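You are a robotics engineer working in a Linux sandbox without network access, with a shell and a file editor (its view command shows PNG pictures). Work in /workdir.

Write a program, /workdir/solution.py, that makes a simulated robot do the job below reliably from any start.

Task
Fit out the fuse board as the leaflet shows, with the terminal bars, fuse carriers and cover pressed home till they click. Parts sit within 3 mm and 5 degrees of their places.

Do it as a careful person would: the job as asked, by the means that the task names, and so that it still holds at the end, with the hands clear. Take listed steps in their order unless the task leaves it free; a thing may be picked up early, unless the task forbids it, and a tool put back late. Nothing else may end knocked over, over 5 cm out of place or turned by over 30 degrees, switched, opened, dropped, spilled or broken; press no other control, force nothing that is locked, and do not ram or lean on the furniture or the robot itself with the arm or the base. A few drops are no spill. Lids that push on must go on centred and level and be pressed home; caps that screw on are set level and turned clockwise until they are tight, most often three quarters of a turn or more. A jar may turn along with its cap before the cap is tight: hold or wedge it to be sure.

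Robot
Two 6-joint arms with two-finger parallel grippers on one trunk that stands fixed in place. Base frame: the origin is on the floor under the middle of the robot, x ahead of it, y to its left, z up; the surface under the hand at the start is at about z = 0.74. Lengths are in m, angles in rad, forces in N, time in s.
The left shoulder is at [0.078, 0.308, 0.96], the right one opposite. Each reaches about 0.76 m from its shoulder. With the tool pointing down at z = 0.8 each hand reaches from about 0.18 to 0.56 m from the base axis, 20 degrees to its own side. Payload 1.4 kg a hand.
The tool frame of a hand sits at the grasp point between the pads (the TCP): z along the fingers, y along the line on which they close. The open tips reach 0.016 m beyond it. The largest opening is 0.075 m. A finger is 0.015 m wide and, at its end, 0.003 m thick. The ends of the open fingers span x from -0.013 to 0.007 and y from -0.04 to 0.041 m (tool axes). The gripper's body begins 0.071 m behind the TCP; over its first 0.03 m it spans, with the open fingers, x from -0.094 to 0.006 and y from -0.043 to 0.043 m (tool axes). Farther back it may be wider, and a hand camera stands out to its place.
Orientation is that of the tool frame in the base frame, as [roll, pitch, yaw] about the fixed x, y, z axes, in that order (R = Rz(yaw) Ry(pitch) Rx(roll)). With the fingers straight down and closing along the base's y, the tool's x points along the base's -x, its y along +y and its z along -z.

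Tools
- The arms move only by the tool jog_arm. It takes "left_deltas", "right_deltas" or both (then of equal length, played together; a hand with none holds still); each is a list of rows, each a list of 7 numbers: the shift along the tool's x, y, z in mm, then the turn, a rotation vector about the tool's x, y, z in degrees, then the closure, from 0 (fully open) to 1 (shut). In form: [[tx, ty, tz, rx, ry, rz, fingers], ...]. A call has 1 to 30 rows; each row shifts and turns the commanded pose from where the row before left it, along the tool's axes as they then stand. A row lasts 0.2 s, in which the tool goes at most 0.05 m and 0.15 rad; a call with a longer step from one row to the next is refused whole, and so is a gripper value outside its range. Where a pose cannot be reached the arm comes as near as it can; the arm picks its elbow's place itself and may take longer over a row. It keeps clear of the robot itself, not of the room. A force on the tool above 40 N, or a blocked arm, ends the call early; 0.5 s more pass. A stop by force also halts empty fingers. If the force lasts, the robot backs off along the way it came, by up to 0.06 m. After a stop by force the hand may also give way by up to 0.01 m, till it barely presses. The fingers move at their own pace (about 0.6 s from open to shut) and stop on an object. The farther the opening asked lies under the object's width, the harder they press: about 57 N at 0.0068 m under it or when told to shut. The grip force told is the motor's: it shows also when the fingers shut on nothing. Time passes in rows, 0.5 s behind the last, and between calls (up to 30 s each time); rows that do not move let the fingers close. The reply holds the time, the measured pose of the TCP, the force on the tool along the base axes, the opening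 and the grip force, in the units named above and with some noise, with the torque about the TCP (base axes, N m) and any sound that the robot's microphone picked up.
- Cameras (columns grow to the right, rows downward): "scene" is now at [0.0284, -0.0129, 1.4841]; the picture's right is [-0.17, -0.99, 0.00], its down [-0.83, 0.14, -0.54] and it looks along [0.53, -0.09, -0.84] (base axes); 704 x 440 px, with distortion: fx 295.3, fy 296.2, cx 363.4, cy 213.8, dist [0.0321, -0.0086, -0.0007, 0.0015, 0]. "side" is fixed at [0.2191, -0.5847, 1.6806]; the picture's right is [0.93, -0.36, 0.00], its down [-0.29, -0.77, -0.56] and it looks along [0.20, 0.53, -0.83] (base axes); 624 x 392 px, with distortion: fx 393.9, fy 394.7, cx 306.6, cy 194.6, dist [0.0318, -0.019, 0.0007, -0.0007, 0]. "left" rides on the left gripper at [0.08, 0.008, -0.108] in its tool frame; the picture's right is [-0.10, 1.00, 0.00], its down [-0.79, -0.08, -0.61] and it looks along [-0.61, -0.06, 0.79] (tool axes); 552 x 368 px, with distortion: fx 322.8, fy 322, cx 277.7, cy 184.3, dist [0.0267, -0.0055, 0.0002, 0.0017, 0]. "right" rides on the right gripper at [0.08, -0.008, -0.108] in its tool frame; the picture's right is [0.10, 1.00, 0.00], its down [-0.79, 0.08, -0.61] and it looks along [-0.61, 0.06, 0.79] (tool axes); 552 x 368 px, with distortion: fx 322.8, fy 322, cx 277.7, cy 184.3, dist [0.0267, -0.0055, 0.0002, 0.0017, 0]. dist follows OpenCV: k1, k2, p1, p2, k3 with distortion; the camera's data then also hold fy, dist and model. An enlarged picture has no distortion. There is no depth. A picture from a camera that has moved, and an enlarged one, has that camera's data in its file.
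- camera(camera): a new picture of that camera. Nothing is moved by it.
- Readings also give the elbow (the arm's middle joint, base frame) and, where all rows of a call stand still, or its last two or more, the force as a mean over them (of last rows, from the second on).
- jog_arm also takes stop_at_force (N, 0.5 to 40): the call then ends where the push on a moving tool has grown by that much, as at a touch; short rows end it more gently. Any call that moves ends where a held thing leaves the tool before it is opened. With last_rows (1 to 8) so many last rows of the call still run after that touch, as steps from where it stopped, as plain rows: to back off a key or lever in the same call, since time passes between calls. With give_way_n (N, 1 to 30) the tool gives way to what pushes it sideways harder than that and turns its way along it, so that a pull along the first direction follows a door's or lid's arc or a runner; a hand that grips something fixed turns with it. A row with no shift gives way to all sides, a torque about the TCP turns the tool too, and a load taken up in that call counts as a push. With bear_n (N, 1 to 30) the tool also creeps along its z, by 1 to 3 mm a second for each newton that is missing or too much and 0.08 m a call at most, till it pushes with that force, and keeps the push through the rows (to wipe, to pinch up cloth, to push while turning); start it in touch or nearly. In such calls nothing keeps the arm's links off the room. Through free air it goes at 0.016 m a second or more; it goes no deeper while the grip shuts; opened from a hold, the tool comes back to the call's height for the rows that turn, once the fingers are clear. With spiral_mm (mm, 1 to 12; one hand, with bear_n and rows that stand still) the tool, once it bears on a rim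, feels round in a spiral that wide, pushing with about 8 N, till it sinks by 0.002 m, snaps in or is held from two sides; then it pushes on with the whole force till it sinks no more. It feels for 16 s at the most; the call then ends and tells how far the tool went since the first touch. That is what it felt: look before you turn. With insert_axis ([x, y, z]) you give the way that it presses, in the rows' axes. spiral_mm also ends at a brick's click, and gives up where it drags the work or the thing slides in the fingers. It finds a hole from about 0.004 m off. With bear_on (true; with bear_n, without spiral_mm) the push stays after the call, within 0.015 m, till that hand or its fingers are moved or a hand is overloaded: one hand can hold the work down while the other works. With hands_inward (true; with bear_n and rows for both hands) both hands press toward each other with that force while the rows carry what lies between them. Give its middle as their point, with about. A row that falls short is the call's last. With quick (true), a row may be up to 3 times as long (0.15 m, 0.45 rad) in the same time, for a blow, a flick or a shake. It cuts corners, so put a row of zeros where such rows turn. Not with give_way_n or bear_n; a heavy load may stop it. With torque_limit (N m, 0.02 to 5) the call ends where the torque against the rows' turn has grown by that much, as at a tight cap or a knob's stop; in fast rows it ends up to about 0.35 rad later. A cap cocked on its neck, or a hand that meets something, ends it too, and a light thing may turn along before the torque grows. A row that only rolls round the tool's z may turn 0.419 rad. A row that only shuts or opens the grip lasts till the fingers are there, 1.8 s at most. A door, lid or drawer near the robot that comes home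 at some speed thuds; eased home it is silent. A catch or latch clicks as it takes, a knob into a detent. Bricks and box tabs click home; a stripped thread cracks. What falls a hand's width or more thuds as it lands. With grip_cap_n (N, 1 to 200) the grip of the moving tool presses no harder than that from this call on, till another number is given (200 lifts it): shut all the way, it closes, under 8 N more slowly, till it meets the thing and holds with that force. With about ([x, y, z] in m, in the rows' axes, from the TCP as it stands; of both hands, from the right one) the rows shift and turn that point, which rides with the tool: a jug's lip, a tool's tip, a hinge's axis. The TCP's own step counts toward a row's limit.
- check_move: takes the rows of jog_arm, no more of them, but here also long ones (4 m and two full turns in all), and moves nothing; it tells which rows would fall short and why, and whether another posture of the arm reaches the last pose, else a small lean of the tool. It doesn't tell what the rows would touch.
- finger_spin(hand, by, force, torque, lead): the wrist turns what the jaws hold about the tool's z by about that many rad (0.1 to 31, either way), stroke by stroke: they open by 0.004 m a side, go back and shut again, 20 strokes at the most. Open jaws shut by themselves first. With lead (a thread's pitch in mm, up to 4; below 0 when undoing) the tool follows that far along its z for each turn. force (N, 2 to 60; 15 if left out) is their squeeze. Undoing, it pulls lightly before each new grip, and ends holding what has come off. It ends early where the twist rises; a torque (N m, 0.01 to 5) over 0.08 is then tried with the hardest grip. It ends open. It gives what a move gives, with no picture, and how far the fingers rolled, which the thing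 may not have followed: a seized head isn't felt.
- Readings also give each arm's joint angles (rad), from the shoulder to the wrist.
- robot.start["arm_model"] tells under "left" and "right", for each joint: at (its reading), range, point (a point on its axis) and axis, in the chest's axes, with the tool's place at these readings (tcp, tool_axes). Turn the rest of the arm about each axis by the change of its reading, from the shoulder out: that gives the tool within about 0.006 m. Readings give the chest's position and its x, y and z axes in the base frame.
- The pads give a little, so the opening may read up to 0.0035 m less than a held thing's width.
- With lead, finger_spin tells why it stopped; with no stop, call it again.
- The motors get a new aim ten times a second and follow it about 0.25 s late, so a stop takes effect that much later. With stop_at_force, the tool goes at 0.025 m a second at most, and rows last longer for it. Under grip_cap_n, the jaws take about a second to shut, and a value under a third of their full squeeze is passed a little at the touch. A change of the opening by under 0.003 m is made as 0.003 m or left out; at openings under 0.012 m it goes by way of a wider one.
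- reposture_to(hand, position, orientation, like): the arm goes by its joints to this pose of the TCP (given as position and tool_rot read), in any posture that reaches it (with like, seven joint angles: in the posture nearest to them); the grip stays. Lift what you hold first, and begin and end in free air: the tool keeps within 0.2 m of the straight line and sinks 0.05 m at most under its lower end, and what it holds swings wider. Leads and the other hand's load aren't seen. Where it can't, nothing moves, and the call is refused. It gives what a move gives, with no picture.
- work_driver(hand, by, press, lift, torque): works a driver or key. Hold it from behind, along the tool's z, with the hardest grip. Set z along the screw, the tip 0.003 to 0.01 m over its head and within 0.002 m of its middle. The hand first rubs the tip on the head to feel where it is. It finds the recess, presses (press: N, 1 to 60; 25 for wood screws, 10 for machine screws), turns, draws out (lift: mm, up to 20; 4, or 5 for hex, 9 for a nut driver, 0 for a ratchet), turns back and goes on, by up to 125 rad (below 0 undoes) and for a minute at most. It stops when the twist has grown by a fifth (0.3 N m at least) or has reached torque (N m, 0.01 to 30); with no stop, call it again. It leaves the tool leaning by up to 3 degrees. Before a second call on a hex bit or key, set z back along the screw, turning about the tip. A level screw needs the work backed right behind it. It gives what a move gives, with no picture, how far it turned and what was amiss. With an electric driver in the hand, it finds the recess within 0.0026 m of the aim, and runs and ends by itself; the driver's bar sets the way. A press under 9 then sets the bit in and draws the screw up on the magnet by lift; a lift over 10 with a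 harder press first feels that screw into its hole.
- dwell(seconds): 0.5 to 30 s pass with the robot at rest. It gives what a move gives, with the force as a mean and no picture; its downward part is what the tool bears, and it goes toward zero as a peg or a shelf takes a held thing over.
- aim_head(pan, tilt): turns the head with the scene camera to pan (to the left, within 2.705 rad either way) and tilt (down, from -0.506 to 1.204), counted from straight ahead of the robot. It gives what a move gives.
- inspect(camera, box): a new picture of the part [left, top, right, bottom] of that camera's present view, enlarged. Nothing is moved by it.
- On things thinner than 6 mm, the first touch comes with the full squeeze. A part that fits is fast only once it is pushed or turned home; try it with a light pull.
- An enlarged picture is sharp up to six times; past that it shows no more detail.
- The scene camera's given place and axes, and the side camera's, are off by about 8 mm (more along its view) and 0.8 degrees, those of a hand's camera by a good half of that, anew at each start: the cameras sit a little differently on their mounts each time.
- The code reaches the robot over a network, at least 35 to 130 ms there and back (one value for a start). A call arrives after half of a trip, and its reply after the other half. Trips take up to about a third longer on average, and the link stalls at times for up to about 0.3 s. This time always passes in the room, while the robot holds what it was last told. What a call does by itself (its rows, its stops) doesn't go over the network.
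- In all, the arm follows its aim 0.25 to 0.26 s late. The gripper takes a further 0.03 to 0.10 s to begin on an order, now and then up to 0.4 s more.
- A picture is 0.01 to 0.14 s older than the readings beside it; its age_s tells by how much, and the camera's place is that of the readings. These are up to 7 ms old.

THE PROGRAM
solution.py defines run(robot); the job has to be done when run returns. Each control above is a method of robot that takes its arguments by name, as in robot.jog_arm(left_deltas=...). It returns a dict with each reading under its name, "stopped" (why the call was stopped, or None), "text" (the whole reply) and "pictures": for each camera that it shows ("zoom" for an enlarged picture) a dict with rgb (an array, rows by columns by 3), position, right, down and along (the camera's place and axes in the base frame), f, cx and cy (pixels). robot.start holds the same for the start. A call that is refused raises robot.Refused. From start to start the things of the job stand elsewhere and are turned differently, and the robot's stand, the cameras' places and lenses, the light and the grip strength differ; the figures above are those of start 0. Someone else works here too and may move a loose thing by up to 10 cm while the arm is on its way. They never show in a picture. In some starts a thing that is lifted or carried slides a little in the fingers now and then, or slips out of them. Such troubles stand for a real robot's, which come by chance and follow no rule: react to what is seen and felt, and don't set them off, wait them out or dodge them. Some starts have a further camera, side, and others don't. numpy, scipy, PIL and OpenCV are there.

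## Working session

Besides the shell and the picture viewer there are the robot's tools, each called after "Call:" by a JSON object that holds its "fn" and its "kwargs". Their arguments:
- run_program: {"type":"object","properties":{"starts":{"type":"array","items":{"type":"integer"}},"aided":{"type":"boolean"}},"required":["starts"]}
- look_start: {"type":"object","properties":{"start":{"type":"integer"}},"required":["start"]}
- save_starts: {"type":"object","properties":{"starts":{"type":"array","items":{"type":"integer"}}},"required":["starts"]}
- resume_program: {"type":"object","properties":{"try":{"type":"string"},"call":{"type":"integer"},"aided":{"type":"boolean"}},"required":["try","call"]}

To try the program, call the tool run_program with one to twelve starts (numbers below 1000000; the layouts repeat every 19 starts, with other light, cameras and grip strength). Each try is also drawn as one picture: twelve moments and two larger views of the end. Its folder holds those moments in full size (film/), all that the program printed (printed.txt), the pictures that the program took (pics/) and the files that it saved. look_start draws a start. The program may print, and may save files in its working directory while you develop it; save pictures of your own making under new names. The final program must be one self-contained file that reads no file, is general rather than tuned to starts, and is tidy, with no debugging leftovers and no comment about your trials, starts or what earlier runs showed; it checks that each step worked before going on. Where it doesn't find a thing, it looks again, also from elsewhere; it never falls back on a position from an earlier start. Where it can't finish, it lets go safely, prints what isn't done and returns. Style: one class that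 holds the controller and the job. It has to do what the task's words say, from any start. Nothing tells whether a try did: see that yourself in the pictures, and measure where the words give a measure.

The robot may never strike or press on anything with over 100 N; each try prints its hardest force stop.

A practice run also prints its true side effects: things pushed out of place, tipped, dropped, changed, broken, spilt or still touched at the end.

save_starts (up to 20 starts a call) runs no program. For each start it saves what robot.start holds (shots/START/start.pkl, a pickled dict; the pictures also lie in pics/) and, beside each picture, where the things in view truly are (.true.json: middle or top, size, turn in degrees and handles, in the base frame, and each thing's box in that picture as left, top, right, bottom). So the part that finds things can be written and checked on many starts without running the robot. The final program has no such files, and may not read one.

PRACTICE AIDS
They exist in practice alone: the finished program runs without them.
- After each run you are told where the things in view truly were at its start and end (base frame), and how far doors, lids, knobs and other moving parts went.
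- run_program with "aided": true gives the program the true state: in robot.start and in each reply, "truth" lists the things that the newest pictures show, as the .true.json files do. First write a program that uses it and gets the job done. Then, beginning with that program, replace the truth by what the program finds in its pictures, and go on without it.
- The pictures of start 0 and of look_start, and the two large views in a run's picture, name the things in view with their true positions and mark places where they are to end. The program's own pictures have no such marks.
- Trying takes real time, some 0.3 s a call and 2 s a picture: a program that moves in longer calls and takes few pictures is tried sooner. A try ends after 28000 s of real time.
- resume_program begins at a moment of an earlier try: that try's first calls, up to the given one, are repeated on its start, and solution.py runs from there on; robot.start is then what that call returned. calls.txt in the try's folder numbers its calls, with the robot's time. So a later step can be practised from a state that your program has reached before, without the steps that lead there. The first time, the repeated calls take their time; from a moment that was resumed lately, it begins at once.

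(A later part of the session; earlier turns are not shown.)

```bash
cd /workdir; cat src/e_arm.py; cat src/dev.py
```

```text
# ---------------------------------------------------------------- arm kinematics

JOINTS = [0, 1, 3, 4, 5, 6]
STIFFNESS = np.array([75, 75, 75, 12, 12, 12]) * 1000.0    # N mm per rad
MOST_GIVE = np.radians(7.5)    # a joint that trails its aim by much more counts as blocked
ELBOW_STRAIGHT = np.radians(14)
WRIST, WRIST_REACH = (-44, 0, -166), 615.0    # the wrist in the tool frame, and a bound on its reach

# An arm's errors: joint offsets, sag under gravity, the arm's base and its tool.
ERROR_MEAN = np.r_[np.zeros(6), np.radians([0, 0.7, 0, 1.8, 2, 0]), np.zeros(12)]
ERROR_SPREAD = np.r_[np.radians([1, 1.2, 1.2, 2, 2, 2]), np.radians([0.01, 0.7, 0.7, 1.2, 1.5, 0.5]),
                     14, 14, 6, np.radians([0.6, 0.6, 0.8]), 1.5, 1.5, 1.5, np.radians([0.4, 0.4, 0.4])]
ERROR_DRIFT = 0.01 * ERROR_SPREAD + np.r_[np.zeros(12), 0.4, 0.4, 0.5, np.zeros(9)]


def make_arm(name, start):
    model = start["arm_model"][name]
    chest = frame(np.array(start["chest position"]) * 1000,
                  Rotation.from_matrix(np.array(start["chest axes"]).T).as_matrix())
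    axes = np.array(model["axis"])[JOINTS] @ chest[:3, :3].T
    tool_axes = Rotation.from_matrix(np.array(model["tool_axes"]).T).as_matrix()
    low, high = np.array(model["range"])[JOINTS].T
    low[2] = ELBOW_STRAIGHT
    return Record(name=name, side=1 if name == "left" else -1, low=low, high=high,
                  at=np.array(model["at"])[JOINTS], axes=axes / np.linalg.norm(axes, axis=1)[:, None],
                  points=apply(chest, np.array(model["point"])[JOINTS] * 1000),
                  home=chest @ frame(np.array(model["tcp"]) * 1000, tool_axes),
                  error=ERROR_MEAN.copy(), cov=np.diag(ERROR_SPREAD ** 2),
                  trim=np.zeros(3), closure=0.0, held=None)


def forward(arm, joints):
    """The tool's pose as it would be read at these joint angles, and its Jacobian."""
    pose, points, axes = np.eye(4), np.empty((6, 3)), np.empty((6, 3))
    for n, (point, axis, angle) in enumerate(zip(arm.points, arm.axes, joints - arm.at)):
        points[n], axes[n] = apply(pose, point), pose[:3, :3] @ axis
        turned = turn(axis * angle)
        pose = pose @ frame(point - turned @ point, turned)
    pose = pose @ arm.home
    return pose, np.r_[np.cross(axes, pose[:3, 3] - points).T, axes.T]


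def solve(arm, target, joints=None):
    """Joint angles within the ranges that come nearest to a pose, and the miss in mm."""
    if joints is None:
        towards = target[:3, 3] - arm.points[0]
        joints = np.array([np.arctan2(towards[1], towards[0]) * arm.axes[0, 2], 1.0, 1.2, 0.5, 1.57, 0.0])
    scale, misses = np.array([1, 1, 1, 200, 200, 200]), [np.inf] * 2
    for _ in range(25):
        pose, jacobian = forward(arm, joints)
        miss = (between(pose, target).reshape(2, 3) @ pose[:3, :3].T).ravel() * scale
        misses.append(np.linalg.norm(miss))
        if misses[-1] < 0.01 or 0.99 < misses[-1] / misses[-3] < 1.01:
            break
        jacobian = jacobian * scale[:, None]
        change = np.linalg.solve(jacobian.T @ jacobian + 30 * np.eye(6), jacobian.T @ miss)
        joints = np.clip(joints + change * min(1, 0.4 / np.abs(change).max()), arm.low, arm.high)
    return joints, misses[-1]


def give(arm, joints, force, lever):
    """How far the joints' aims must lead for a push with this force at this offset from the tool."""
    return forward(arm, joints)[1].T @ np.r_[force, np.cross(lever, force)] / STIFFNESS


def bent(arm, joints, error):
    """How far the joints truly are from their readings."""
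    pose, jacobian = forward(arm, joints)
    weight_at = pose[:3, :3] @ (-40, 0, -110)
    lever = -(jacobian[2] + np.cross(jacobian[3:].T, weight_at)[:, 2])
    return error[:6] + error[6:12] * lever / 300


def base_shift(arm, error):
    return frame(arm.points[0]) @ step(error[12:18]) @ frame(-arm.points[0])


def true_pose(arm, joints, error=None):
    error = arm.error if error is None else error
    return base_shift(arm, error) @ forward(arm, joints + bent(arm, joints, error))[0] @ step(error[18:])


def joints_for(arm, target):
    """The joint readings that truly put the tool at this pose, and the room that they leave.

    The room is the distance in mm to the arm's full stretch, or less if a joint is near its stop.
    Near full stretch the elbow's friction reads as a large force and stops the arm.
    """
    joints, miss = solve(arm, inverse(base_shift(arm, arm.error)) @ target @ inverse(step(arm.error[18:])))
    joints = joints - bent(arm, joints - bent(arm, joints, arm.error), arm.error)
    slack = 128 * (1 - np.cos(joints[2] - ELBOW_STRAIGHT))
    return joints, min(slack, *85 * np.minimum(joints - arm.low, arm.high - joints)) if miss < 0.1 else -miss


def drawn_back(arm, pose, room):
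    """The pose, or the nearest one towards the shoulder that leaves this much room."""
    towards = (arm.points[0] - pose[:3, 3]) * (1, 1, 0)
    poses = [frame(towards * back / np.linalg.norm(towards)) @ pose for back in range(0, 80, 4)]
    return next((nearer for nearer in poses if joints_for(arm, nearer)[1] >= room), pose)


def error_slopes(arm):
    """How the tool's present pose, in its own axes, changes with each of the arm's errors."""
    pose = true_pose(arm, arm.joints)
    return np.array([between(pose, true_pose(arm, arm.joints, arm.error + nudge)) / 1e-4
                     for nudge in 1e-4 * np.eye(len(arm.error))]).T


def learn(arm, seen, cov):
    """Kalman update of the arm's errors from a sighting of its tool's pose."""
    slopes = error_slopes(arm)
    arm.cov = arm.cov + np.diag(ERROR_DRIFT ** 2)
    gain = arm.cov @ slopes.T @ np.linalg.inv(slopes @ arm.cov @ slopes.T + cov + spread(0.7, 0.15))
    arm.error = arm.error + gain @ between(true_pose(arm, arm.joints), seen)
    arm.cov = arm.cov - gain @ slopes @ arm.cov


def tool_doubt(arm):
    """Covariance of the tool's true pose, in its own axes."""
    slopes = error_slopes(arm)
    return slopes @ arm.cov @ slopes.T + spread(1.0, 0.25)


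def pointing(position, yaw=0.0, lean=0.0):
    """A tool pose with the fingers down, leant away from its camera and turned about the vertical."""
    return frame(position) @ spin(z=yaw) @ spin(y=180 - lean)


def grasp(kind, lean, flip=0.0, roll=0.0, skew=0.0):
    """The tool's pose in a part's frame. With roll or skew the closing fingers have to turn the part."""
    shape = KINDS[kind]
    pose = spin(z=flip) @ spin(y=roll) @ spin(z=skew) @ pointing((0, 0, 0), 90, lean)
    tips = apply(pose, list(product((-6, 6), (-shape.size[0] / 2, shape.size[0] / 2), [APEX[2]])))
    pinch = apply(pose, (np.clip(lean / 10, -2, 2), 0, 12))
    return frame((-pinch[0], -pinch[1], shape.tip - tips[:, 2].min())) @ pose


@cache
def opening_for(kind, lean, roll, skew, slack):
    """The opening at which the fingers pass beside a part with this much to spare."""
    part = [(solid([block(0, 0, KINDS[kind].base, KINDS[kind].size, "white")]), inverse(grasp(kind, lean, 0, roll, skew)))]
    openings = np.arange(KINDS[kind].size[0] + slack, FULL_OPENING, 2)
    return next((opening for opening in openings if clearance(hand_points(opening), part) > 0.4 * slack), FULL_OPENING)


def hook(kind, lean, flip, beyond):
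    """The shut hand's pose in a part's frame: leant across the part, its tips beyond the far upper edge."""
    pose, side = spin(y=-lean) @ pointing((0, 0, 0), 90), np.sign(lean)
    touch = apply(pose, (0, side * (3 + 0.18 * beyond), APEX[2] - beyond))
    return spin(z=flip) @ frame((side * KINDS[kind].size[0] / 2, 0, top_of(kind)) - touch) @ pose


def poking(point, yaw, lean):
    """The shut hand's pose with the lowest edge of its tips on a point."""
    pose = pointing((0, 0, 0), yaw, lean)
    return frame(point - apply(pose, (np.clip(lean, -6, 6), 0, APEX[2]))) @ pose


@cache
def hand_points(opening):
    """Points on the fingers, the gripper's body and the camera, in the tool frame."""
    points = [(x, side * (opening / 2 + y), APEX[2] - up)
              for up in np.r_[0:30:4, 30:80:10] for x in np.linspace(-6 - up, 6, 4 + int(up / 8))
              for y in (0, 3 + 0.18 * up + 0.2 * max(up - 28, 0)) for side in (-1, 1)]
    body = product(np.linspace(-94, 6, 7), np.linspace(-43, 43, 6), (-71, -101))
    camera = product((60, 80, 100), (-26, -9, 9, 26), (-128, -108, -88))
    return np.array([*points, *body, *camera])


def surface_points(model):
    return np.concatenate([list(product(*(np.linspace(*side, int(np.ptp(side) / 10) + 2) for side in span)))
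                           for span in model.span])


def clearance(points, obstacles):
    """The least distance of points from the boxes of (model, pose) pairs, up to 30; below zero inside one."""
    least = 30.0
    for model, pose in obstacles:
        local = apply(inverse(pose), points)
        low, high = model.span[:, :, 0], model.span[:, :, 1]
        near = local[(np.maximum(low.min(0) - local, local - high.max(0)) < max(least, 0)).all(1), None]
        outside = np.maximum(low - near, near - high)
        least = (np.linalg.norm(np.maximum(outside, 0), axis=2) + np.minimum(outside.max(2), 0)).min(initial=least)
    return least


import pickle, time, traceback
DEG = np.array([1, 1, 1, 57.3, 57.3, 57.3])
LOG = Record(n=0, clock=0.0, fits=[], calls=[], lines=[], states={})
def note(*a):
    f = lambda x: ('[' + ' '.join(f'{v:.1f}' for v in x) + ']' if isinstance(x, np.ndarray) else f'{x:.2f}' if isinstance(x, (float, np.floating)) else str(x))
    LOG.lines.append(f'{LOG.n:4d} {LOG.clock:5.0f} ' + ' '.join(map(f, a)))
class Proxy:
    def __init__(s, robot): s._r = robot; s.start = robot.start; s.Refused = robot.Refused
    def __getattr__(s, name):
        def f(**k):
            LOG.n += 1
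            r = getattr(s._r, name)(**k)
            if 'clock' in r:
                LOG.clock = r['clock']
                LOG.calls.append((LOG.n, name, k, {a: b for a, b in r.items() if a not in ('pictures', 'text')}))
                odd = [l for l in r['text'].split('\n') if not l.startswith(('left_', 'right_', 'clock', 'chest', 'head pan', 'left joints', 'right joints', 'stops so far', 'truth'))]
                if odd: note('TEXT', ' / '.join(odd)[:300])
            elif 'pictures' in r: r['pictures']['zoom']['call'] = LOG.n
            return r
        return f
_make_view, _locate = make_view, locate
def make_view(p):
    v = _make_view(p); v.call = p.get('call'); return v
def locate(view, model, prior, cov, others=(), tries=1200):
    fit = _locate(view, model, prior, cov, others, tries)
    if tries != 300: LOG.fits.append(dict(call=view.call, free=cv2.imencode('.png', view.free)[1], model=model, prior=prior, cov=cov, others=others, tries=tries, fit=fit, line=len(LOG.lines)))
    return fit
def checkpoint(job):
    open('notes.txt', 'w').write('\n'.join(LOG.lines) + '\n')
    LOG.states[LOG.n] = pickle.dumps({k: v if k != 'whole' else Record(f=v.f, centre=v.centre, told=v.told) for k, v in vars(job).items() if k not in ('robot', 'prepare')})
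_fill = FuseBoardJob.fill
def fill(self, seat):
    self.send(self.arms[0], still=1); checkpoint(self); note('checkpoint'); return _fill(self, seat)
FuseBoardJob.fill = fill
_push = FuseBoardJob.push_home
def push_home(self, seat):
    self.send(self.arms[0], still=1); checkpoint(self); note('checkpoint'); return _push(self, seat)
FuseBoardJob.push_home = push_home
def script(job): job.run()
RESUME = None
def run(robot):
    try:
        if RESUME:
            import base64, zlib
            job = FuseBoardJob.__new__(FuseBoardJob); vars(job).update(pickle.loads(zlib.decompress(base64.b64decode(RESUME[1])))); job.robot = Proxy(robot); LOG.n = RESUME[0]
            job.prepare = lambda: None
            job.loose = [make_thing(t.kind, t.colour, t.pose, t.ground) for t in job.loose]
            old = job.seats; job.seats = seats()
            for a, b in zip(old, job.seats): b.filled = a.filled; b.done = getattr(a, 'done', a.filled)
        else: job = FuseBoardJob(Proxy(robot))
        script(job)
    except Exception:
        note(traceback.format_exc()); print(traceback.format_exc()[-600:])
    finally:
        import resource; note('cpu', time.process_time(), 'MB', resource.getrusage(0).ru_maxrss / 1000)
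        open('notes.txt', 'w').write('\n'.join(LOG.lines) + '\n'); pickle.dump(LOG, open('log.pkl', 'wb'))
```

```bash
cd /workdir; cat src/c_vision.py src/d_find.py
```

```text
# ---------------------------------------------------------------- pictures and model fitting

EDGES = np.array([(a, b, c, i, j) for a, b, c in ((0, 1, 2), (1, 2, 0), (2, 0, 1))
                  for i in (0, 1) for j in (0, 1)])
GAMMA = 2.2    # edges are placed in linear light, where blur does not shift them


def make_view(picture):
    """An enlarged picture with its camera's told pose and a mask of the pixels that may be used."""
    rgb = picture["rgb"].astype(np.float32)
    axes = Rotation.from_matrix(np.stack([picture[key] for key in ("right", "down", "along")], 1))
    return Record(rgb=cv2.GaussianBlur(rgb, (0, 0), 0.7), light=cv2.GaussianBlur((rgb / 255) ** GAMMA, (0, 0), 0.7),
                  size=np.array(rgb.shape[1::-1]),
                  f=picture["f"], centre=np.array([picture["cx"], picture["cy"]]),
                  told=frame(np.array(picture["position"]) * 1000, axes.as_matrix()),
                  free=np.ones(rgb.shape[:2], np.uint8))


def project(view, points):
    return view.f * points[..., :2] / np.maximum(points[..., 2:], 1.0) + view.centre


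def rays(view, pixels):
    flat = (np.asarray(pixels, float) - view.centre) / view.f
    return np.concatenate([flat, np.ones_like(flat[..., :1])], -1)


def on_plane(view, camera, pixels, height):
    """Where the pixels' rays meet the level plane at this height."""
    along = rays(view, pixels) @ camera[:3, :3].T
    return camera[:3, 3] + along * (height - camera[2, 3]) / np.minimum(along[..., 2:], -1e-3)


def sample(image, pixels):
    pixels = pixels.astype(np.float32)
    return cv2.remap(image, pixels[..., 0], pixels[..., 1], cv2.INTER_LINEAR, borderMode=cv2.BORDER_REPLICATE)


def tinted(colours):
    """Colours with their brightness played down, since shade changes it more than the hue."""
    colours = np.asarray(colours, np.float32)
    return colours - 0.6 * colours.mean(-1, keepdims=True)


def usable(view, pixels):
    whole = np.round(pixels).astype(np.int32)
    inside = np.clip(whole, 2, np.int32(view.size - 3))
    return (whole == inside).all(-1) & (view.free[inside[..., 1], inside[..., 0]] > 0)


def hide(view, points, margin):
    """Bars the outline of these points (camera frame), grown by some pixels, from use."""
    hull = cv2.convexHull(np.round(project(view, points)).astype(np.int32))
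    cv2.fillConvexPoly(view.free, hull, 0)
    cv2.polylines(view.free, [hull], True, 0, 2 * int(margin) + 1)


def hide_hand(view, tool, opening):
    margin = 1.5 + view.f / 110
    for piece, side in product(FINGER, (-1, 1)):
        hide(view, apply(tool, (piece + (0, opening / 2, 0)) * (1, side, 1)), margin)
    hide(view, apply(tool, list(product([9], (-90, 90), (-63, -120)))), margin)


def cast(scene, directions):
    """What each ray meets among (model, pose) pairs: depth, colour, face axis, model and box number."""
    count = len(directions)
    hit = Record(depth=np.full(count, np.inf), colour=np.tile(np.array(RGB["table"], float), (count, 1)),
                 face=np.full(count, 2), model=np.full(count, -1), box=np.full(count, -1))
    for number, (model, pose) in enumerate(scene):
        along = directions @ pose[:3, :3]
        along = np.where(np.abs(along) < 1e-9, 1e-9, along)[:, None]
        low, high = ((model.span[:, :, end] - inverse(pose)[:3, 3]) / along for end in (0, 1))
        near = np.minimum(low, high)
        depth = near.max(2)
        depth = np.where((depth <= np.maximum(low, high).min(2)) & (depth > 0), depth, np.inf)
        ray = np.flatnonzero(depth.min(1) < hit.depth)
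        box = depth[ray].argmin(1)
        hit.depth[ray], hit.colour[ray] = depth[ray, box], model.colour[box]
        hit.face[ray], hit.model[ray], hit.box[ray] = near[ray, box].argmax(1), number, box
    hit.shaded = hit.colour * np.where(hit.face == 2, 1.0, 0.8)[:, None]
    return hit


def edge_axes(view, pose, points, directions):
    """The pixels of points on a model's edges, with the edges' tangents and normals there."""
    pixels = project(view, apply(pose, points))
    tangent = project(view, apply(pose, points + 0.1 * directions)) - pixels
    tangent /= np.linalg.norm(tangent, axis=1)[:, None] + 1e-12
    return pixels, tangent, tangent[:, ::-1] * (-1, 1)


def outline(view, model, pose, others, creases):
    """Points on the model's edges that should show, with the change of colour expected across them."""
    eye = inverse(pose)[:3, 3]
    marks = [np.empty((0, 3))]
    for box, (edge, (a, b, c, i, j)) in product(np.flatnonzero(model.weight > 0), enumerate(EDGES)):
        span, radius = model.span[box], model.radius[box]
        facing = int((eye[b] - span[b, i]) * (2 * i - 1) > 0) + int((eye[c] - span[c, j]) * (2 * j - 1) > 0)
        if facing == 0 or (facing == 2 and (radius > 0.6 or not creases)):
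            continue
        line = np.empty((40, 3))
        line[:, a], line[:, b], line[:, c] = np.linspace(*span[a] + (radius, -radius), 40), span[b, i], span[c, j]
        seen = apply(pose, line)
        pixels = project(view, seen)
        near = (seen[:, 2] > 10) & (np.abs(pixels - view.size / 2) < 0.6 * view.size).all(1)
        run = np.r_[0, np.cumsum(np.linalg.norm(np.diff(pixels, axis=0), axis=1) * (near[1:] & near[:-1]))]
        at = np.interp(np.arange(2.5, run[-1] - 2, 4.0), run, line[:, a])
        marks.append(np.c_[np.full(len(at), box), np.full(len(at), edge), at])
    box, edge, at = np.concatenate(marks).T
    box, n = box.astype(int), np.arange(len(at))
    a, b, c, i, j = EDGES[edge.astype(int)].T
    points, along, inward = np.zeros((3, len(at), 3))
    points[n, a], points[n, b], points[n, c] = at, model.span[box, b, i], model.span[box, c, j]
    along[n, a], inward[n, b], inward[n, c] = 1, 1 - 2 * i, 1 - 2 * j
    pixels, _, normal = edge_axes(view, pose, points, along)
    far_left, left, right, far_right = (cast([(model, pose), *others], rays(view, pixels + side * normal))
                                        for side in (-2.0, -0.3, 0.3, 2.0))
    crease = (far_left.colour == far_right.colour).all(1)
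    keep = (usable(view, pixels)
            & (((left.model == 0) & (left.box == box)) | ((right.model == 0) & (right.box == box)))
            & (np.minimum(left.depth, right.depth) > apply(pose, points)[:, 2] * (1 - 4 / view.f) - 0.3)
            & (left.colour == far_left.colour).all(1) & (right.colour == far_right.colour).all(1)
            & (~crease | ((far_left.face != far_right.face) & creases)))
    outward = np.cross(along, points - eye)
    outward *= (-np.sign((outward * inward).sum(1)) / np.linalg.norm(outward, axis=1))[:, None]
    points += model.radius[box][:, None] * (inward + outward)
    grooves = model.grooves[usable(view, project(view, apply(pose, model.grooves))) & (eye[2] > model.grooves[:, 2])]
    ones = np.ones(len(grooves))
    return Record(points=np.r_[points[keep], grooves], along=np.r_[along[keep], np.outer(ones, (1, 0, 0))],
                  change=np.r_[(far_right.shaded - far_left.shaded)[keep], 0 * grooves],
                  crease=np.r_[crease[keep], ones == 0], weight=np.r_[model.weight[box][keep], ones],
                  groove=np.r_[np.zeros(keep.sum(), bool), ones == 1])


def find_edges(view, pose, marks, reach):
    """The picture's edge nearest to each mark, within some pixels: its place, normal and strength."""
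    pixels, tangent, normal = edge_axes(view, pose, marks.points, marks.along)
    offsets = np.arange(-reach - 2, reach + 2.1, 0.5)
    across = pixels[:, None] + offsets[None, :, None] * normal[:, None]
    profile = sum(sample(view.light, across + k * tangent[:, None]) for k in (-1.2, 0, 1.2)) / 3
    profile *= 255 / GAMMA * (profile.mean(1, keepdims=True) + 0.003) ** (1 / GAMMA - 1)
    change, offsets = profile[:, 4:] - profile[:, :-4], offsets[2:-2]
    hollow = (profile[:, 4:] + profile[:, :-4] - 2 * profile[:, 2:-2]).sum(2)
    expected = marks.change / (np.linalg.norm(marks.change, axis=1)[:, None] + 1e-6)
    size = np.where(marks.groove[:, None], hollow, np.linalg.norm(change, axis=2))
    response = np.where((marks.crease | marks.groove)[:, None], size, (change * expected[:, None]).sum(2))
    response *= usable(view, across[:, 2:-2])
    before, here, after = response[:, :-2], response[:, 1:-1], response[:, 2:]
    peak = (here >= before) & (here > after) & (before != 0) & (after != 0)
    score = (peak * np.maximum(here, 0) ** 1.5 / (np.abs(size[:, 1:-1]) + 1e-6)
             * np.exp(-0.5 * (offsets[1:-1] / (0.8 * reach + 1)) ** 2))
    best = np.arange(len(score)), score.argmax(1)
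    bend = np.minimum(before[best] - 2 * here[best] + after[best], -1e-6)
    offset = offsets[1:-1][best[1]] + 0.5 * np.clip(0.5 * (before[best] - after[best]) / bend, -1, 1)
    return pixels + offset[:, None] * normal, normal, np.clip((here[best] - 5) / 25, 0, 1) * (score[best] > 0)


def fit_edges(view, model, pose, prior, cov, others=(), reaches=(6, 4, 3, 2)):
    """Refines a pose (camera frame); gives it with its covariance and the share of edges that agree."""
    information = np.linalg.inv(cov)
    for reach in reaches:
        marks = outline(view, model, pose, others, reach <= 3)
        if (~marks.crease).sum() < 8:
            return Record(pose=pose, cov=cov, quality=0.0)
        found, normal, strength = find_edges(view, pose, marks, reach)
        for round_ in range(5):
            seen = apply(pose, marks.points)
            miss = ((found - project(view, seen)) * normal).sum(1)
            slope = np.c_[normal, -(normal * seen[:, :2]).sum(1) / seen[:, 2]] * view.f / seen[:, 2:] @ pose[:3, :3]
            slope = np.c_[slope, np.cross(marks.points, slope)]
            scale = max(0.5, reach * (0.6 - 0.09 * round_))
            weight = strength * marks.weight / (2 * scale * (1 + (miss / scale) ** 2)) ** 2
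            total = (slope.T * weight) @ slope + information
            pose = pose @ step(np.linalg.solve(total, slope.T @ (weight * miss) - information @ between(prior, pose)))
    agree = (np.abs(miss) < 1.2) & (strength > 0.1)
    return Record(pose=pose, cov=np.linalg.inv(total), quality=agree[~marks.crease].mean())


def colour_marks(view, model, pose, others, rng):
    """Points on and beside the model, most of them near its edges, with their expected colours."""
    ends = corners(model)[np.tile(model.weight > 0, 8)]
    seen = apply(pose, ends)
    pixels, pad = project(view, seen), 12 * view.f / max(np.median(seen[:, 2]), 60)
    low, high = np.maximum(pixels.min(0) - pad, -0.15 * view.size), np.minimum(pixels.max(0) + pad, 1.15 * view.size)
    if (high - low < 8).any():
        return None
    cell = np.sqrt(np.prod(high - low) / 9000)
    grid = np.stack(np.meshgrid(*(np.arange(a, b, cell) for a, b in zip(low, high))), -1)
    directions = rays(view, grid.reshape(-1, 2))
    hit = cast([(model, pose), *others], directions)
    points = np.where((hit.model >= 0)[:, None], apply(inverse(pose), directions * np.minimum(hit.depth, 1e4)[:, None]),
                      on_plane(view, inverse(pose), grid.reshape(-1, 2), ends[:, 2].min()))
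    beside = np.linalg.norm((points - np.clip(points, ends.min(0), ends.max(0)))[:, :2], axis=1) < 12
    image = hit.shaded.reshape(*grid.shape[:2], 3)
    contrast = np.linalg.norm(image - cv2.GaussianBlur(image, (0, 0), 3), axis=2).ravel()
    chance = (np.minimum(contrast, 30) + 4) * beside
    if np.count_nonzero(chance) < 30:
        return None
    chosen = rng.choice(len(points), min(500, np.count_nonzero(chance)), replace=False, p=chance / chance.sum())
    return points[chosen], hit.shaded[chosen]


def search_pose(view, model, prior, cov, others=(), tries=1200):
    """Cross-entropy search around a prior pose, scored by how expected and seen colours correlate."""
    rng = np.random.default_rng(0)
    mean, scatter = np.zeros(6), cov
    for round_ in range(5):
        if round_ in (0, 2):
            marks = colour_marks(view, model, prior @ step(mean), others, rng)
            if marks is None:
                return prior, 0.0
        twists = rng.multivariate_normal(mean, scatter, tries * (1 if round_ else 2), method="eigh")
        twists[0] = mean
        axes = prior[:3, :3] @ Rotation.from_rotvec(twists[:, 3:]).as_matrix()
        points = np.float32(marks[0]) @ np.float32(axes.transpose(0, 2, 1))
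        pixels = np.float32(project(view, points + np.float32(apply(prior, twists[:, :3]))[:, None]))
        blurred = cv2.GaussianBlur(tinted(view.rgb), (0, 0), np.clip(0.12 * np.median(pixels.std(0)), 1, 6))
        used = usable(view, pixels)[..., None].astype(np.float32)
        count = used.sum(1, keepdims=True) + 1e-3
        seen, wanted = sample(blurred, pixels), tinted(marks[1])[None]
        seen, wanted = (used * (colours - (used * colours).sum(1, keepdims=True) / count) for colours in (seen, wanted))
        match = (seen * wanted).sum((1, 2)) / np.sqrt((seen ** 2).sum((1, 2)) * (wanted ** 2).sum((1, 2)) + 1e-3)
        match *= np.minimum(1, count.ravel() / (0.7 * np.median(count) + 10))
        score = match - 0.004 * ((twists @ np.linalg.inv(cov)) * twists).sum(1)
        best = np.argsort(-score)[:30]
        mean = np.average(twists[best], 0, np.exp((score[best] - score[best[0]]) / 0.03))
        scatter = 1.3 * np.cov(twists[best].T) + 0.002 * cov
    return prior @ step(mean), match[best[0]]


def locate(view, model, prior, cov, others=(), tries=1200):
    """A model's pose in the camera's frame: a coarse search by colour, then a fit to the edges."""
    pose, match = search_pose(view, model, prior, cov, others, tries)
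    fit = fit_edges(view, model, pose, prior, 2 * cov, others)
    fit.match = match
    return fit


def find_apex(view, pixel):
    """The topmost point of the dark fingertip that is expected near this pixel, or None."""
    zoom = 4 * view.f / 323
    reach = int(9 * zoom)
    patch = cv2.getRectSubPix(view.rgb, (2 * reach + 1,) * 2, tuple(map(float, pixel)))
    grey = cv2.resize(patch, None, fx=4, fy=4, interpolation=cv2.INTER_CUBIC).max(2)
    dark, light = np.percentile(grey, 1.5), np.median(grey[:len(grey) // 2])
    _, labels, stats, _ = cv2.connectedComponentsWithStats((grey < (dark + light) / 2).astype(np.uint8))
    rising = [n for n, (_, top, _, height, _) in enumerate(stats)
              if n and top > 0 and top + height == len(grey) and height > 4 * zoom]
    if light < dark + 45 or not rising:
        return None
    finger = max(rising, key=lambda n: stats[n, 4])
    top = stats[finger, 1]
    columns = np.nonzero(labels[top:top + int(3 * zoom)] == finger)[1]
    if np.ptp(columns) > 14 * zoom:
        return None
    return pixel - reach + np.array([columns.mean() + 0.5, top]) / 4 - 0.5


# ---------------------------------------------------------------- finding things on the table

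MAP_X, MAP_Y, CELL = (240, 860), (-640, 640), 2.0


def table_map(views, camera):
    """The table as seen from straight above, pieced together from pictures of one camera."""
    x, y = np.meshgrid(np.arange(*MAP_X, CELL), np.arange(*MAP_Y, CELL))
    points = np.dstack([x, y, np.full(x.shape, TABLE_Z + 8)])
    pixels = [project(view, apply(inverse(camera), points)) for view in views]
    source = np.argmin([np.abs(p / view.size - 0.5).max(2) for p, view in zip(pixels, views)], 0)
    image = np.choose(source[..., None], [sample(view.rgb, p) for p, view in zip(pixels, views)])
    image *= (RGB["table"] / np.median(image, (0, 1))).astype(np.float32)
    hue, saturation, value = cv2.split(cv2.cvtColor(image, cv2.COLOR_RGB2HSV))
    grounds = dict(table=(saturation < 0.17) & (value > 80) & (value < 215),
                   wood=(np.abs(hue - 35) < 10) & (saturation > 0.25) & (saturation < 0.75))
    return Record(image=tinted(image), grounds=grounds, points=points, source=source, views=views, camera=camera)


def contrasts(chart, size, ground):
    """For each heading of a rectangle: how its colour differs from this ground around it, all over the map."""
    reach = int((np.hypot(*size) / 2 + 20) / CELL)
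    x, y = np.meshgrid(*[np.arange(-reach, reach + 1) * CELL] * 2)
    power = (chart.image ** 2).sum(2)
    result = {}
    for yaw in range(0, 180, 12):
        c, s = np.cos(np.radians(yaw)), np.sin(np.radians(yaw))
        outside = np.maximum(np.abs(c * x + s * y) - size[0] / 2, np.abs(c * y - s * x) - size[1] / 2)
        body, band = (mask.astype(np.float32) / mask.sum() for mask in (outside < 0, np.abs(outside - 10) < 3))
        inner, outer = cv2.filter2D(chart.image, -1, body), cv2.filter2D(chart.image, -1, band)
        scatter = cv2.filter2D(power, -1, (body + band) / 2) - (((inner + outer) / 2) ** 2).sum(2)
        share = np.minimum(cv2.filter2D(chart.grounds[ground].astype(np.float32), -1, band) / 0.5, 1)
        result[yaw] = (inner - outer) * (share / (2 * np.sqrt(np.maximum(scatter, 0) + 9)))[..., None]
    return result


def spots(chart, contrast, colour, ground, count):
    """The places that look most like a rectangle of this colour on that ground: point, heading and view."""
    direction = tinted(RGB[colour]) - tinted(RGB[ground])
    scores = np.array([layer @ direction for layer in contrast.values()]) / np.linalg.norm(direction)
    best = scores.max(0)
    for _ in range(count):
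        cell = np.unravel_index(best.argmax(), best.shape)
        if best[cell] < 0.3:
            return
        yield chart.points[cell], list(contrast)[scores[:, cell[0], cell[1]].argmax()], chart.views[chart.source[cell]]
        best[np.linalg.norm(chart.points - chart.points[cell], axis=2) < 28] = 0


def make_thing(kind, colour, pose, ground="table"):
    return Record(kind=kind, colour=colour, pose=pose, ground=ground, model=part_model(kind, colour, ground == "wood"))


def find_parts(chart, wanted):
    """The upright parts on the map, as many of each (kind, colour) as the list names at most."""
    eye, found = chart.camera[:3, 3], []
    for kind, shape in KINDS.items():
        ground, height = ("wood", RACK_TOP) if kind == "carrier" else ("table", 0.0)
        colours = [colour for name, colour in wanted if name == kind]
        contrast = contrasts(chart, np.maximum(shape.size[:2], 14), ground) if colours else None
        for colour in sorted(set(colours)):
            for point, yaw, view in spots(chart, contrast, colour, ground, colours.count(colour) + 3):
                middle = TABLE_Z + height + shape.base + shape.size[2] / 2
                x, y, _ = eye + (point - eye) * (middle - eye[2]) / (point[2] - eye[2])
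                thing, fits = make_thing(kind, colour, frame((x, y, TABLE_Z + height)), ground), []
                for other in (0, -20, 20):
                    fits.append(locate(view, thing.model, inverse(chart.camera) @ thing.pose @ spin(z=yaw + other),
                                       spread((4, 4, 0.3), (0.1, 0.1, 10)), tries=300))
                    if fits[-1].match < 0.55 or fits[-1].quality > 0.65:
                        break
                fit = max(fits, key=lambda fit: fit.match + 0.5 * fit.quality)
                thing.pose, thing.spot, thing.score = chart.camera @ fit.pose, point, fit.match + 0.5 * fit.quality
                thing.info = (round(float(fit.match), 2), round(float(fit.quality), 2)) #DEV
                if fit.match > 0.45 and fit.quality > 0.3:
                    found.append(thing)
    things, missing = [], list(wanted)
    for thing in sorted(found, key=lambda thing: -thing.score):
        if (thing.kind, thing.colour) in missing and all(np.linalg.norm(thing.spot - t.spot) > 20 for t in things):
            things.append(thing)
            missing.remove((thing.kind, thing.colour))
    chart.found = found #DEV
    return things


def find_board(view):
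    """The board's rough pose from a picture of the whole table: the dark patch of its size."""
    chart, model, fits = table_map([view], view.told), solid(board_blocks()), []
    dark = chart.image.mean(2) < 0.65 * tinted(RGB["table"]).mean()
    for patch in cv2.findContours(dark.astype(np.uint8), cv2.RETR_EXTERNAL, cv2.CHAIN_APPROX_SIMPLE)[0]:
        (column, row), sides, angle = cv2.minAreaRect(patch)
        if np.abs(np.sort(sides) * CELL - (160, 330)).max() < 50:
            for yaw in angle + np.array([0, 180]) + 90 * (sides[0] < sides[1]):
                pose = frame((MAP_X[0] + column * CELL - 12, MAP_Y[0] + row * CELL, TABLE_Z)) @ spin(z=yaw)
                fits.append(search_pose(view, model, inverse(view.told) @ pose, spread((12, 12, 8), (1, 1, 3))))
    pose, match = max(fits, key=lambda fit: fit[1], default=(None, 0.0))
    return view.told @ pose if match > 0.5 else None


def find_leaflet(view, camera, board):
    """The leaflet that leans behind the board, as a model with its pose, or None."""
    model, slope = solid(leaflet_blocks()), spin(x=LEAFLET_SLOPE)
    doubt = carried(spread((45, 30, 1), (0.5, 0.2, 6)), inverse(slope))
    fits = [search_pose(view, model, inverse(camera) @ board @ frame((x, y, 0)) @ slope, doubt, tries=500)
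            for x, y in product((-70, 0, 70), (180, 250))]
    pose, match = search_pose(view, model, max(fits, key=lambda fit: fit[1])[0], doubt / 16)
    note('leaflet', match, (camera @ pose)[:3, 3], heading(camera @ pose)) #DEV
    return (model, camera @ pose) if match > 0.45 else None
```

```bash
cd /workdir; cat n.sh build.py resume.py show.py tmp/ed.py tmp/eps.py tmp/pp.sh tmp/plans.py tmp/calls.py; ls runs runs/029*
```

```text
#!/bin/bash
# n.sh RUN [from-call] [to-call] : notes without tracebacks (RUN may be 026_start20)
grep -v "^ *File\|^    \+[^ 0-9]\|^Trace" $(ls -d runs/$1* | head -1)/notes.txt | awk -v f=${2:-0} -v t=${3:-99999} '($1+0>=f && $1+0<=t) || $1+0==0' | sed 's/; the commanded pose is now the measured one//; s/(the readings are from after the stop)//; s/the force on the tool passed its limit/FORCE/' | cut -c1-170
import sys,glob,re
src=''.join(open(f).read() for f in sorted(glob.glob('/workdir/src/[a-f]_*.py')))
open('/workdir/main.py','w').write(src)
if 'final' in sys.argv: out=''.join(l for l in src.splitlines(True) if not l.rstrip().endswith('#DEV'))
else: out=src+'\n'+open('/workdir/src/dev.py').read()+''.join(open(f).read() for f in sys.argv[1:])
open('/workdir/solution.py','w').write(out)
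"""python3 resume.py RUN CALL [extra files] -> solution.py that goes on from that checkpoint"""
import sys,subprocess,base64,zlib
from show import getlog,rundir
L=getlog(sys.argv[1]); call=int(sys.argv[2]); assert call in L.states, sorted(L.states)
subprocess.run(['python3','build.py',*sys.argv[3:]])
open('solution.py','a').write(f"\nRESUME = ({call}, {base64.b64encode(zlib.compress(L.states[call]))!r})\n")
print(rundir(sys.argv[1]),call)
"""python3 show.py RUN call[,call..] [cols] [crop x0,y0,x1,y1] [zoom] [nofit] -> tmp/a.png with the fits drawn"""
import sys,pickle,glob
from main import *
from util import load,tile
def rundir(r): return sorted(glob.glob(f'/workdir/runs/{r}*'))[0]
def picfile(run,call):
    d=rundir(run)
    calls=[int(l.split()[0]) for l in open(d+'/calls.txt') if l.split()[-1]=='inspect']
    files=sorted(glob.glob(d+'/pics/*_zoom.png'),key=lambda f:int(f.split('/')[-1].split('_')[0]))
    return files[calls.index(call)-len(calls)]
def getview(run,f):
    p=load(picfile(run,f['call'])); v=make_view(p); v.raw=p['rgb']; v.free=cv2.imdecode(f['free'],0); return v
def getlog(run):
    L=pickle.load(open(rundir(run)+"/log.pkl","rb"))
    for f in L.fits:
        for m in [f["model"]]+[o[0] for o in f["others"]]:
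            if not hasattr(m,"grooves"): m.grooves=np.zeros((0,3))
    return L
def draw(im,v,model,pose,others,zoom,col):
    o=outline(v,model,pose,others,True)
    for (u,w),c in zip(project(v,apply(pose,o.points)),o.crease):
        u,w=int(round((u+.5)*zoom-.5)),int(round((w+.5)*zoom-.5))
        if 0<=u<im.shape[1] and 0<=w<im.shape[0]: cv2.circle(im,(u,w),int(zoom>1.4),(255,255,0) if c else col,-1)
if __name__=='__main__':
    run=sys.argv[1]; L=getlog(run); ims=[]; zoom=float(sys.argv[5]) if len(sys.argv)>5 else 1
    for c in map(int,sys.argv[2].split(',')):
        im=cv2.resize(cv2.imread(picfile(run,c)),None,fx=zoom,fy=zoom,interpolation=cv2.INTER_CUBIC)
        im=(255*(im/255.)**.7).astype(np.uint8)
        for f in L.fits:
            if f['call']==c and 'nofit' not in sys.argv: draw(im,getview(run,f),f['model'],f['fit'].pose,f['others'],zoom,(255,0,255) if len(f['model'].span)>10 else (0,255,0))
        if len(sys.argv)>4 and ',' in sys.argv[4]:
            x0,y0,x1,y1=[int(int(x)*zoom) for x in sys.argv[4].split(',')]; im=im[y0:y1,x0:x1].copy()
        cv2.putText(im,str(c),(3,14),0,.5,(255,255,255)); ims.append(im)
    cv2.imwrite('/workdir/tmp/a.png',tile(ims,int(sys.argv[3]) if len(sys.argv)>3 else 3))
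def sub(f,a,b):
    f='/workdir/src/'+f; s=open(f).read(); assert s.count(a)==1,(f,a,s.count(a)); open(f,'w').write(s.replace(a,b))
def block(f,a,b,new):
    f='/workdir/src/'+f; s=open(f).read(); i=s.index(a); j=s.index(b,i+1); open(f,'w').write(s[:i]+new+s[j:])
import sys; sys.path.insert(0,'/workdir')
from show import *
import os
def episodes(prefix):
    """pick episodes: dict(run, head, kind, colour, loose=[fits], held=[fits], board=[fits], seated=[...])"""
    out=[]
    for d in sorted(glob.glob(f'/workdir/runs/{prefix}*')):
        run=os.path.basename(d); L=getlog(run); heads=[(i,l) for i,l in enumerate(L.lines) if ' == ' in l]
        for (i,l),(j,_) in zip(heads,heads[1:]+[(10**9,'')]):
            w=l.split(); kind='bar' if ('bar' in w or 'relay' in w or 'drag' in w) else 'shield' if 'shield' in w else 'carrier' if 'carrier' in w else 'cover'
            e=dict(run=run,head=l,kind=kind,colour=w[3] if kind in('shield','carrier') else 'brass' if kind=='bar' else 'brown',loose=[],held=[],board=[],seated=[],lines=L.lines[i:j],push='push' in w)
            for f in L.fits:
                if i<f['line']<=j and f['line']<len(L.lines):
                    t=L.lines[f['line']].split()[2]
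                    if t in e and not(t=='held' and e[t] and e[t][-1]['call']==f['call']): e[t].append(f)
            out.append(e)
    return out
_c={}
def view(e,f):
    return getview(e['run'],f)
cd /workdir; export OMP_NUM_THREADS=1 OPENBLAS_NUM_THREADS=1
python3 tmp/plans.py 0 1 2 3 4 5 6 7 8 $@ > tmp/p1.txt & python3 tmp/plans.py 9 10 11 12 13 14 15 16 17 18 $@ > tmp/p2.txt; wait; cat tmp/p1.txt tmp/p2.txt
import sys; sys.path.insert(0,'/workdir')
import main; from main import *
import pickle,time
main.note=lambda *a:None
np.set_printoptions(precision=0,suppress=True,linewidth=200)
lay=pickle.load(open('/workdir/tmp/lay2.pkl','rb'))
def setup(s):
    job=FuseBoardJob.__new__(FuseBoardJob); vars(job).update(pickle.loads(lay[s])); job.seats=seats()
    job.loose=[make_thing(t.kind,t.colour,t.pose,t.ground) for t in job.loose]
    if s==18: job.loose.append(make_thing('carrier','red',frame((533,-384,764))@spin(z=93),'wood'))
    return job
def desc(p):
    t=getattr(p,'take',p); g=t.grip; return f'{p.arm.name[0]} {getattr(p,"lean",0)} r{np.degrees(np.arcsin(abs(g[2,1]))):.0f} s{getattr(t,"skew",0)} room{joints_for(p.arm,p.thing.pose@g)[1]:.0f} c{p.cost:.0f}'
if __name__=='__main__':
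  kinds=[a for a in sys.argv[1:] if not a.isdigit()] or list(KINDS)
  for s in [int(a) for a in sys.argv[1:] if a.isdigit()]:
    job=setup(s); o=[]
    def put_down(arm,spot): p=job.last; o.append(f'[relay {p.thing.pose[:2,3]} {desc(p)} to {p.spot[:2,3]} {heading(p.spot):.0f}]'); p.thing.pose=p.spot; job.loose.append(p.thing)
    def drag(p): o.append(f'[DRAG {p.thing.pose[:2,3]} {desc(p)} by {p.shift[:2]}]'); p.thing.pose=frame(p.shift)@p.thing.pose
    def pick(p): job.loose=[t for t in job.loose if t is not p.thing]; job.working=p.arm; job.last=p; return True
    def insert(seat,p): seat.filled=True; o.append(f'{p.arm.name[0]}{p.lean}/{p.cost:.0f}'+(f' r{p.take.roll} s{p.take.skew} t{np.degrees(np.arcsin(p.turned[2,0])):.0f}' if seat.kind=='bar' else ''))
    job.put_down,job.drag,job.pick,job.insert=put_down,drag,pick,insert
    t=time.time()
    for seat in job.seats:
        if seat.kind not in kinds:
            seat.filled=True; job.loose.remove([t for t in job.loose if (t.kind,t.colour)==(seat.kind,seat.colour)][0]) if 0 else None
            job.loose=[t for t in job.loose if t.kind!=seat.kind]; continue
        try: job.fill(seat)
        except RuntimeError as e: o.append(f'FAIL {e};')
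    print(s,*o,f't={time.time()-t:.0f}',flush=True)
import sys; sys.path.insert(0,'/workdir')
from show import *
np.set_printoptions(precision=0,suppress=True,linewidth=220)
L=getlog(sys.argv[1]); arm=sys.argv[2]
for n,name,k,r in L.calls:
    if int(sys.argv[3])<=n<=int(sys.argv[4]):
        rows=k.get(arm+'_deltas')
        print(n,name[:4],len(rows) if rows else '-',np.array(r[arm+'_position'])*1000,'q',np.degrees(r[arm+'_joint angles'])[JOINTS],'F',np.array(r[arm+'_ft_force']),'op',round(r[arm+'_opening']*1000,1),(r['stopped'] or '')[:18], np.array(rows[0][:6]) if rows else '')
runs:
002_start0
003_start0
004_start0
005_start0
007_start0
007_start3
008_start3
009_start0
010_start0
011_start11
011_start14
011_start18
011_start7
012_start0
013_start0
014_start0
015_start0
016_start0
017_start0
018_start0
019_start0
020_start0
021_start0
022_start0
023_start0
024_start0
025_start0
026_start20
026_start21
026_start22
026_start23
026_start24
026_start25
026_start26
026_start27
027_start38
027_start39
027_start40
027_start41
027_start42
027_start43
027_start44
027_start45
027_start46
027_start47
028_start48
028_start49
028_start50
028_start51
028_start52
028_start53
028_start54
028_start55
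028_start56
029_start57
029_start58
029_start61
029_start64
029_start66
029_start69
029_start73
029_start75

runs/029_start57:
calls.txt
film
film.png
log.pkl
notes.txt
pics
printed.txt
solution.py

runs/029_start58:
calls.txt
film
film.png
log.pkl
notes.txt
pics
printed.txt
solution.py

runs/029_start61:
calls.txt
film
film.png
log.pkl
notes.txt
pics
printed.txt
solution.py

runs/029_start64:
calls.txt
film
film.png
log.pkl
notes.txt
pics
printed.txt
solution.py

runs/029_start66:
calls.txt
film
film.png
log.pkl
notes.txt
pics
printed.txt
solution.py

runs/029_start69:
calls.txt
film
film.png
log.pkl
notes.txt
pics
printed.txt
solution.py

runs/029_start73:
calls.txt
film
film.png
log.pkl
notes.txt
pics
printed.txt
solution.py

runs/029_start75:
calls.txt
film
film.png
log.pkl
notes.txt
pics
printed.txt
solution.py
```

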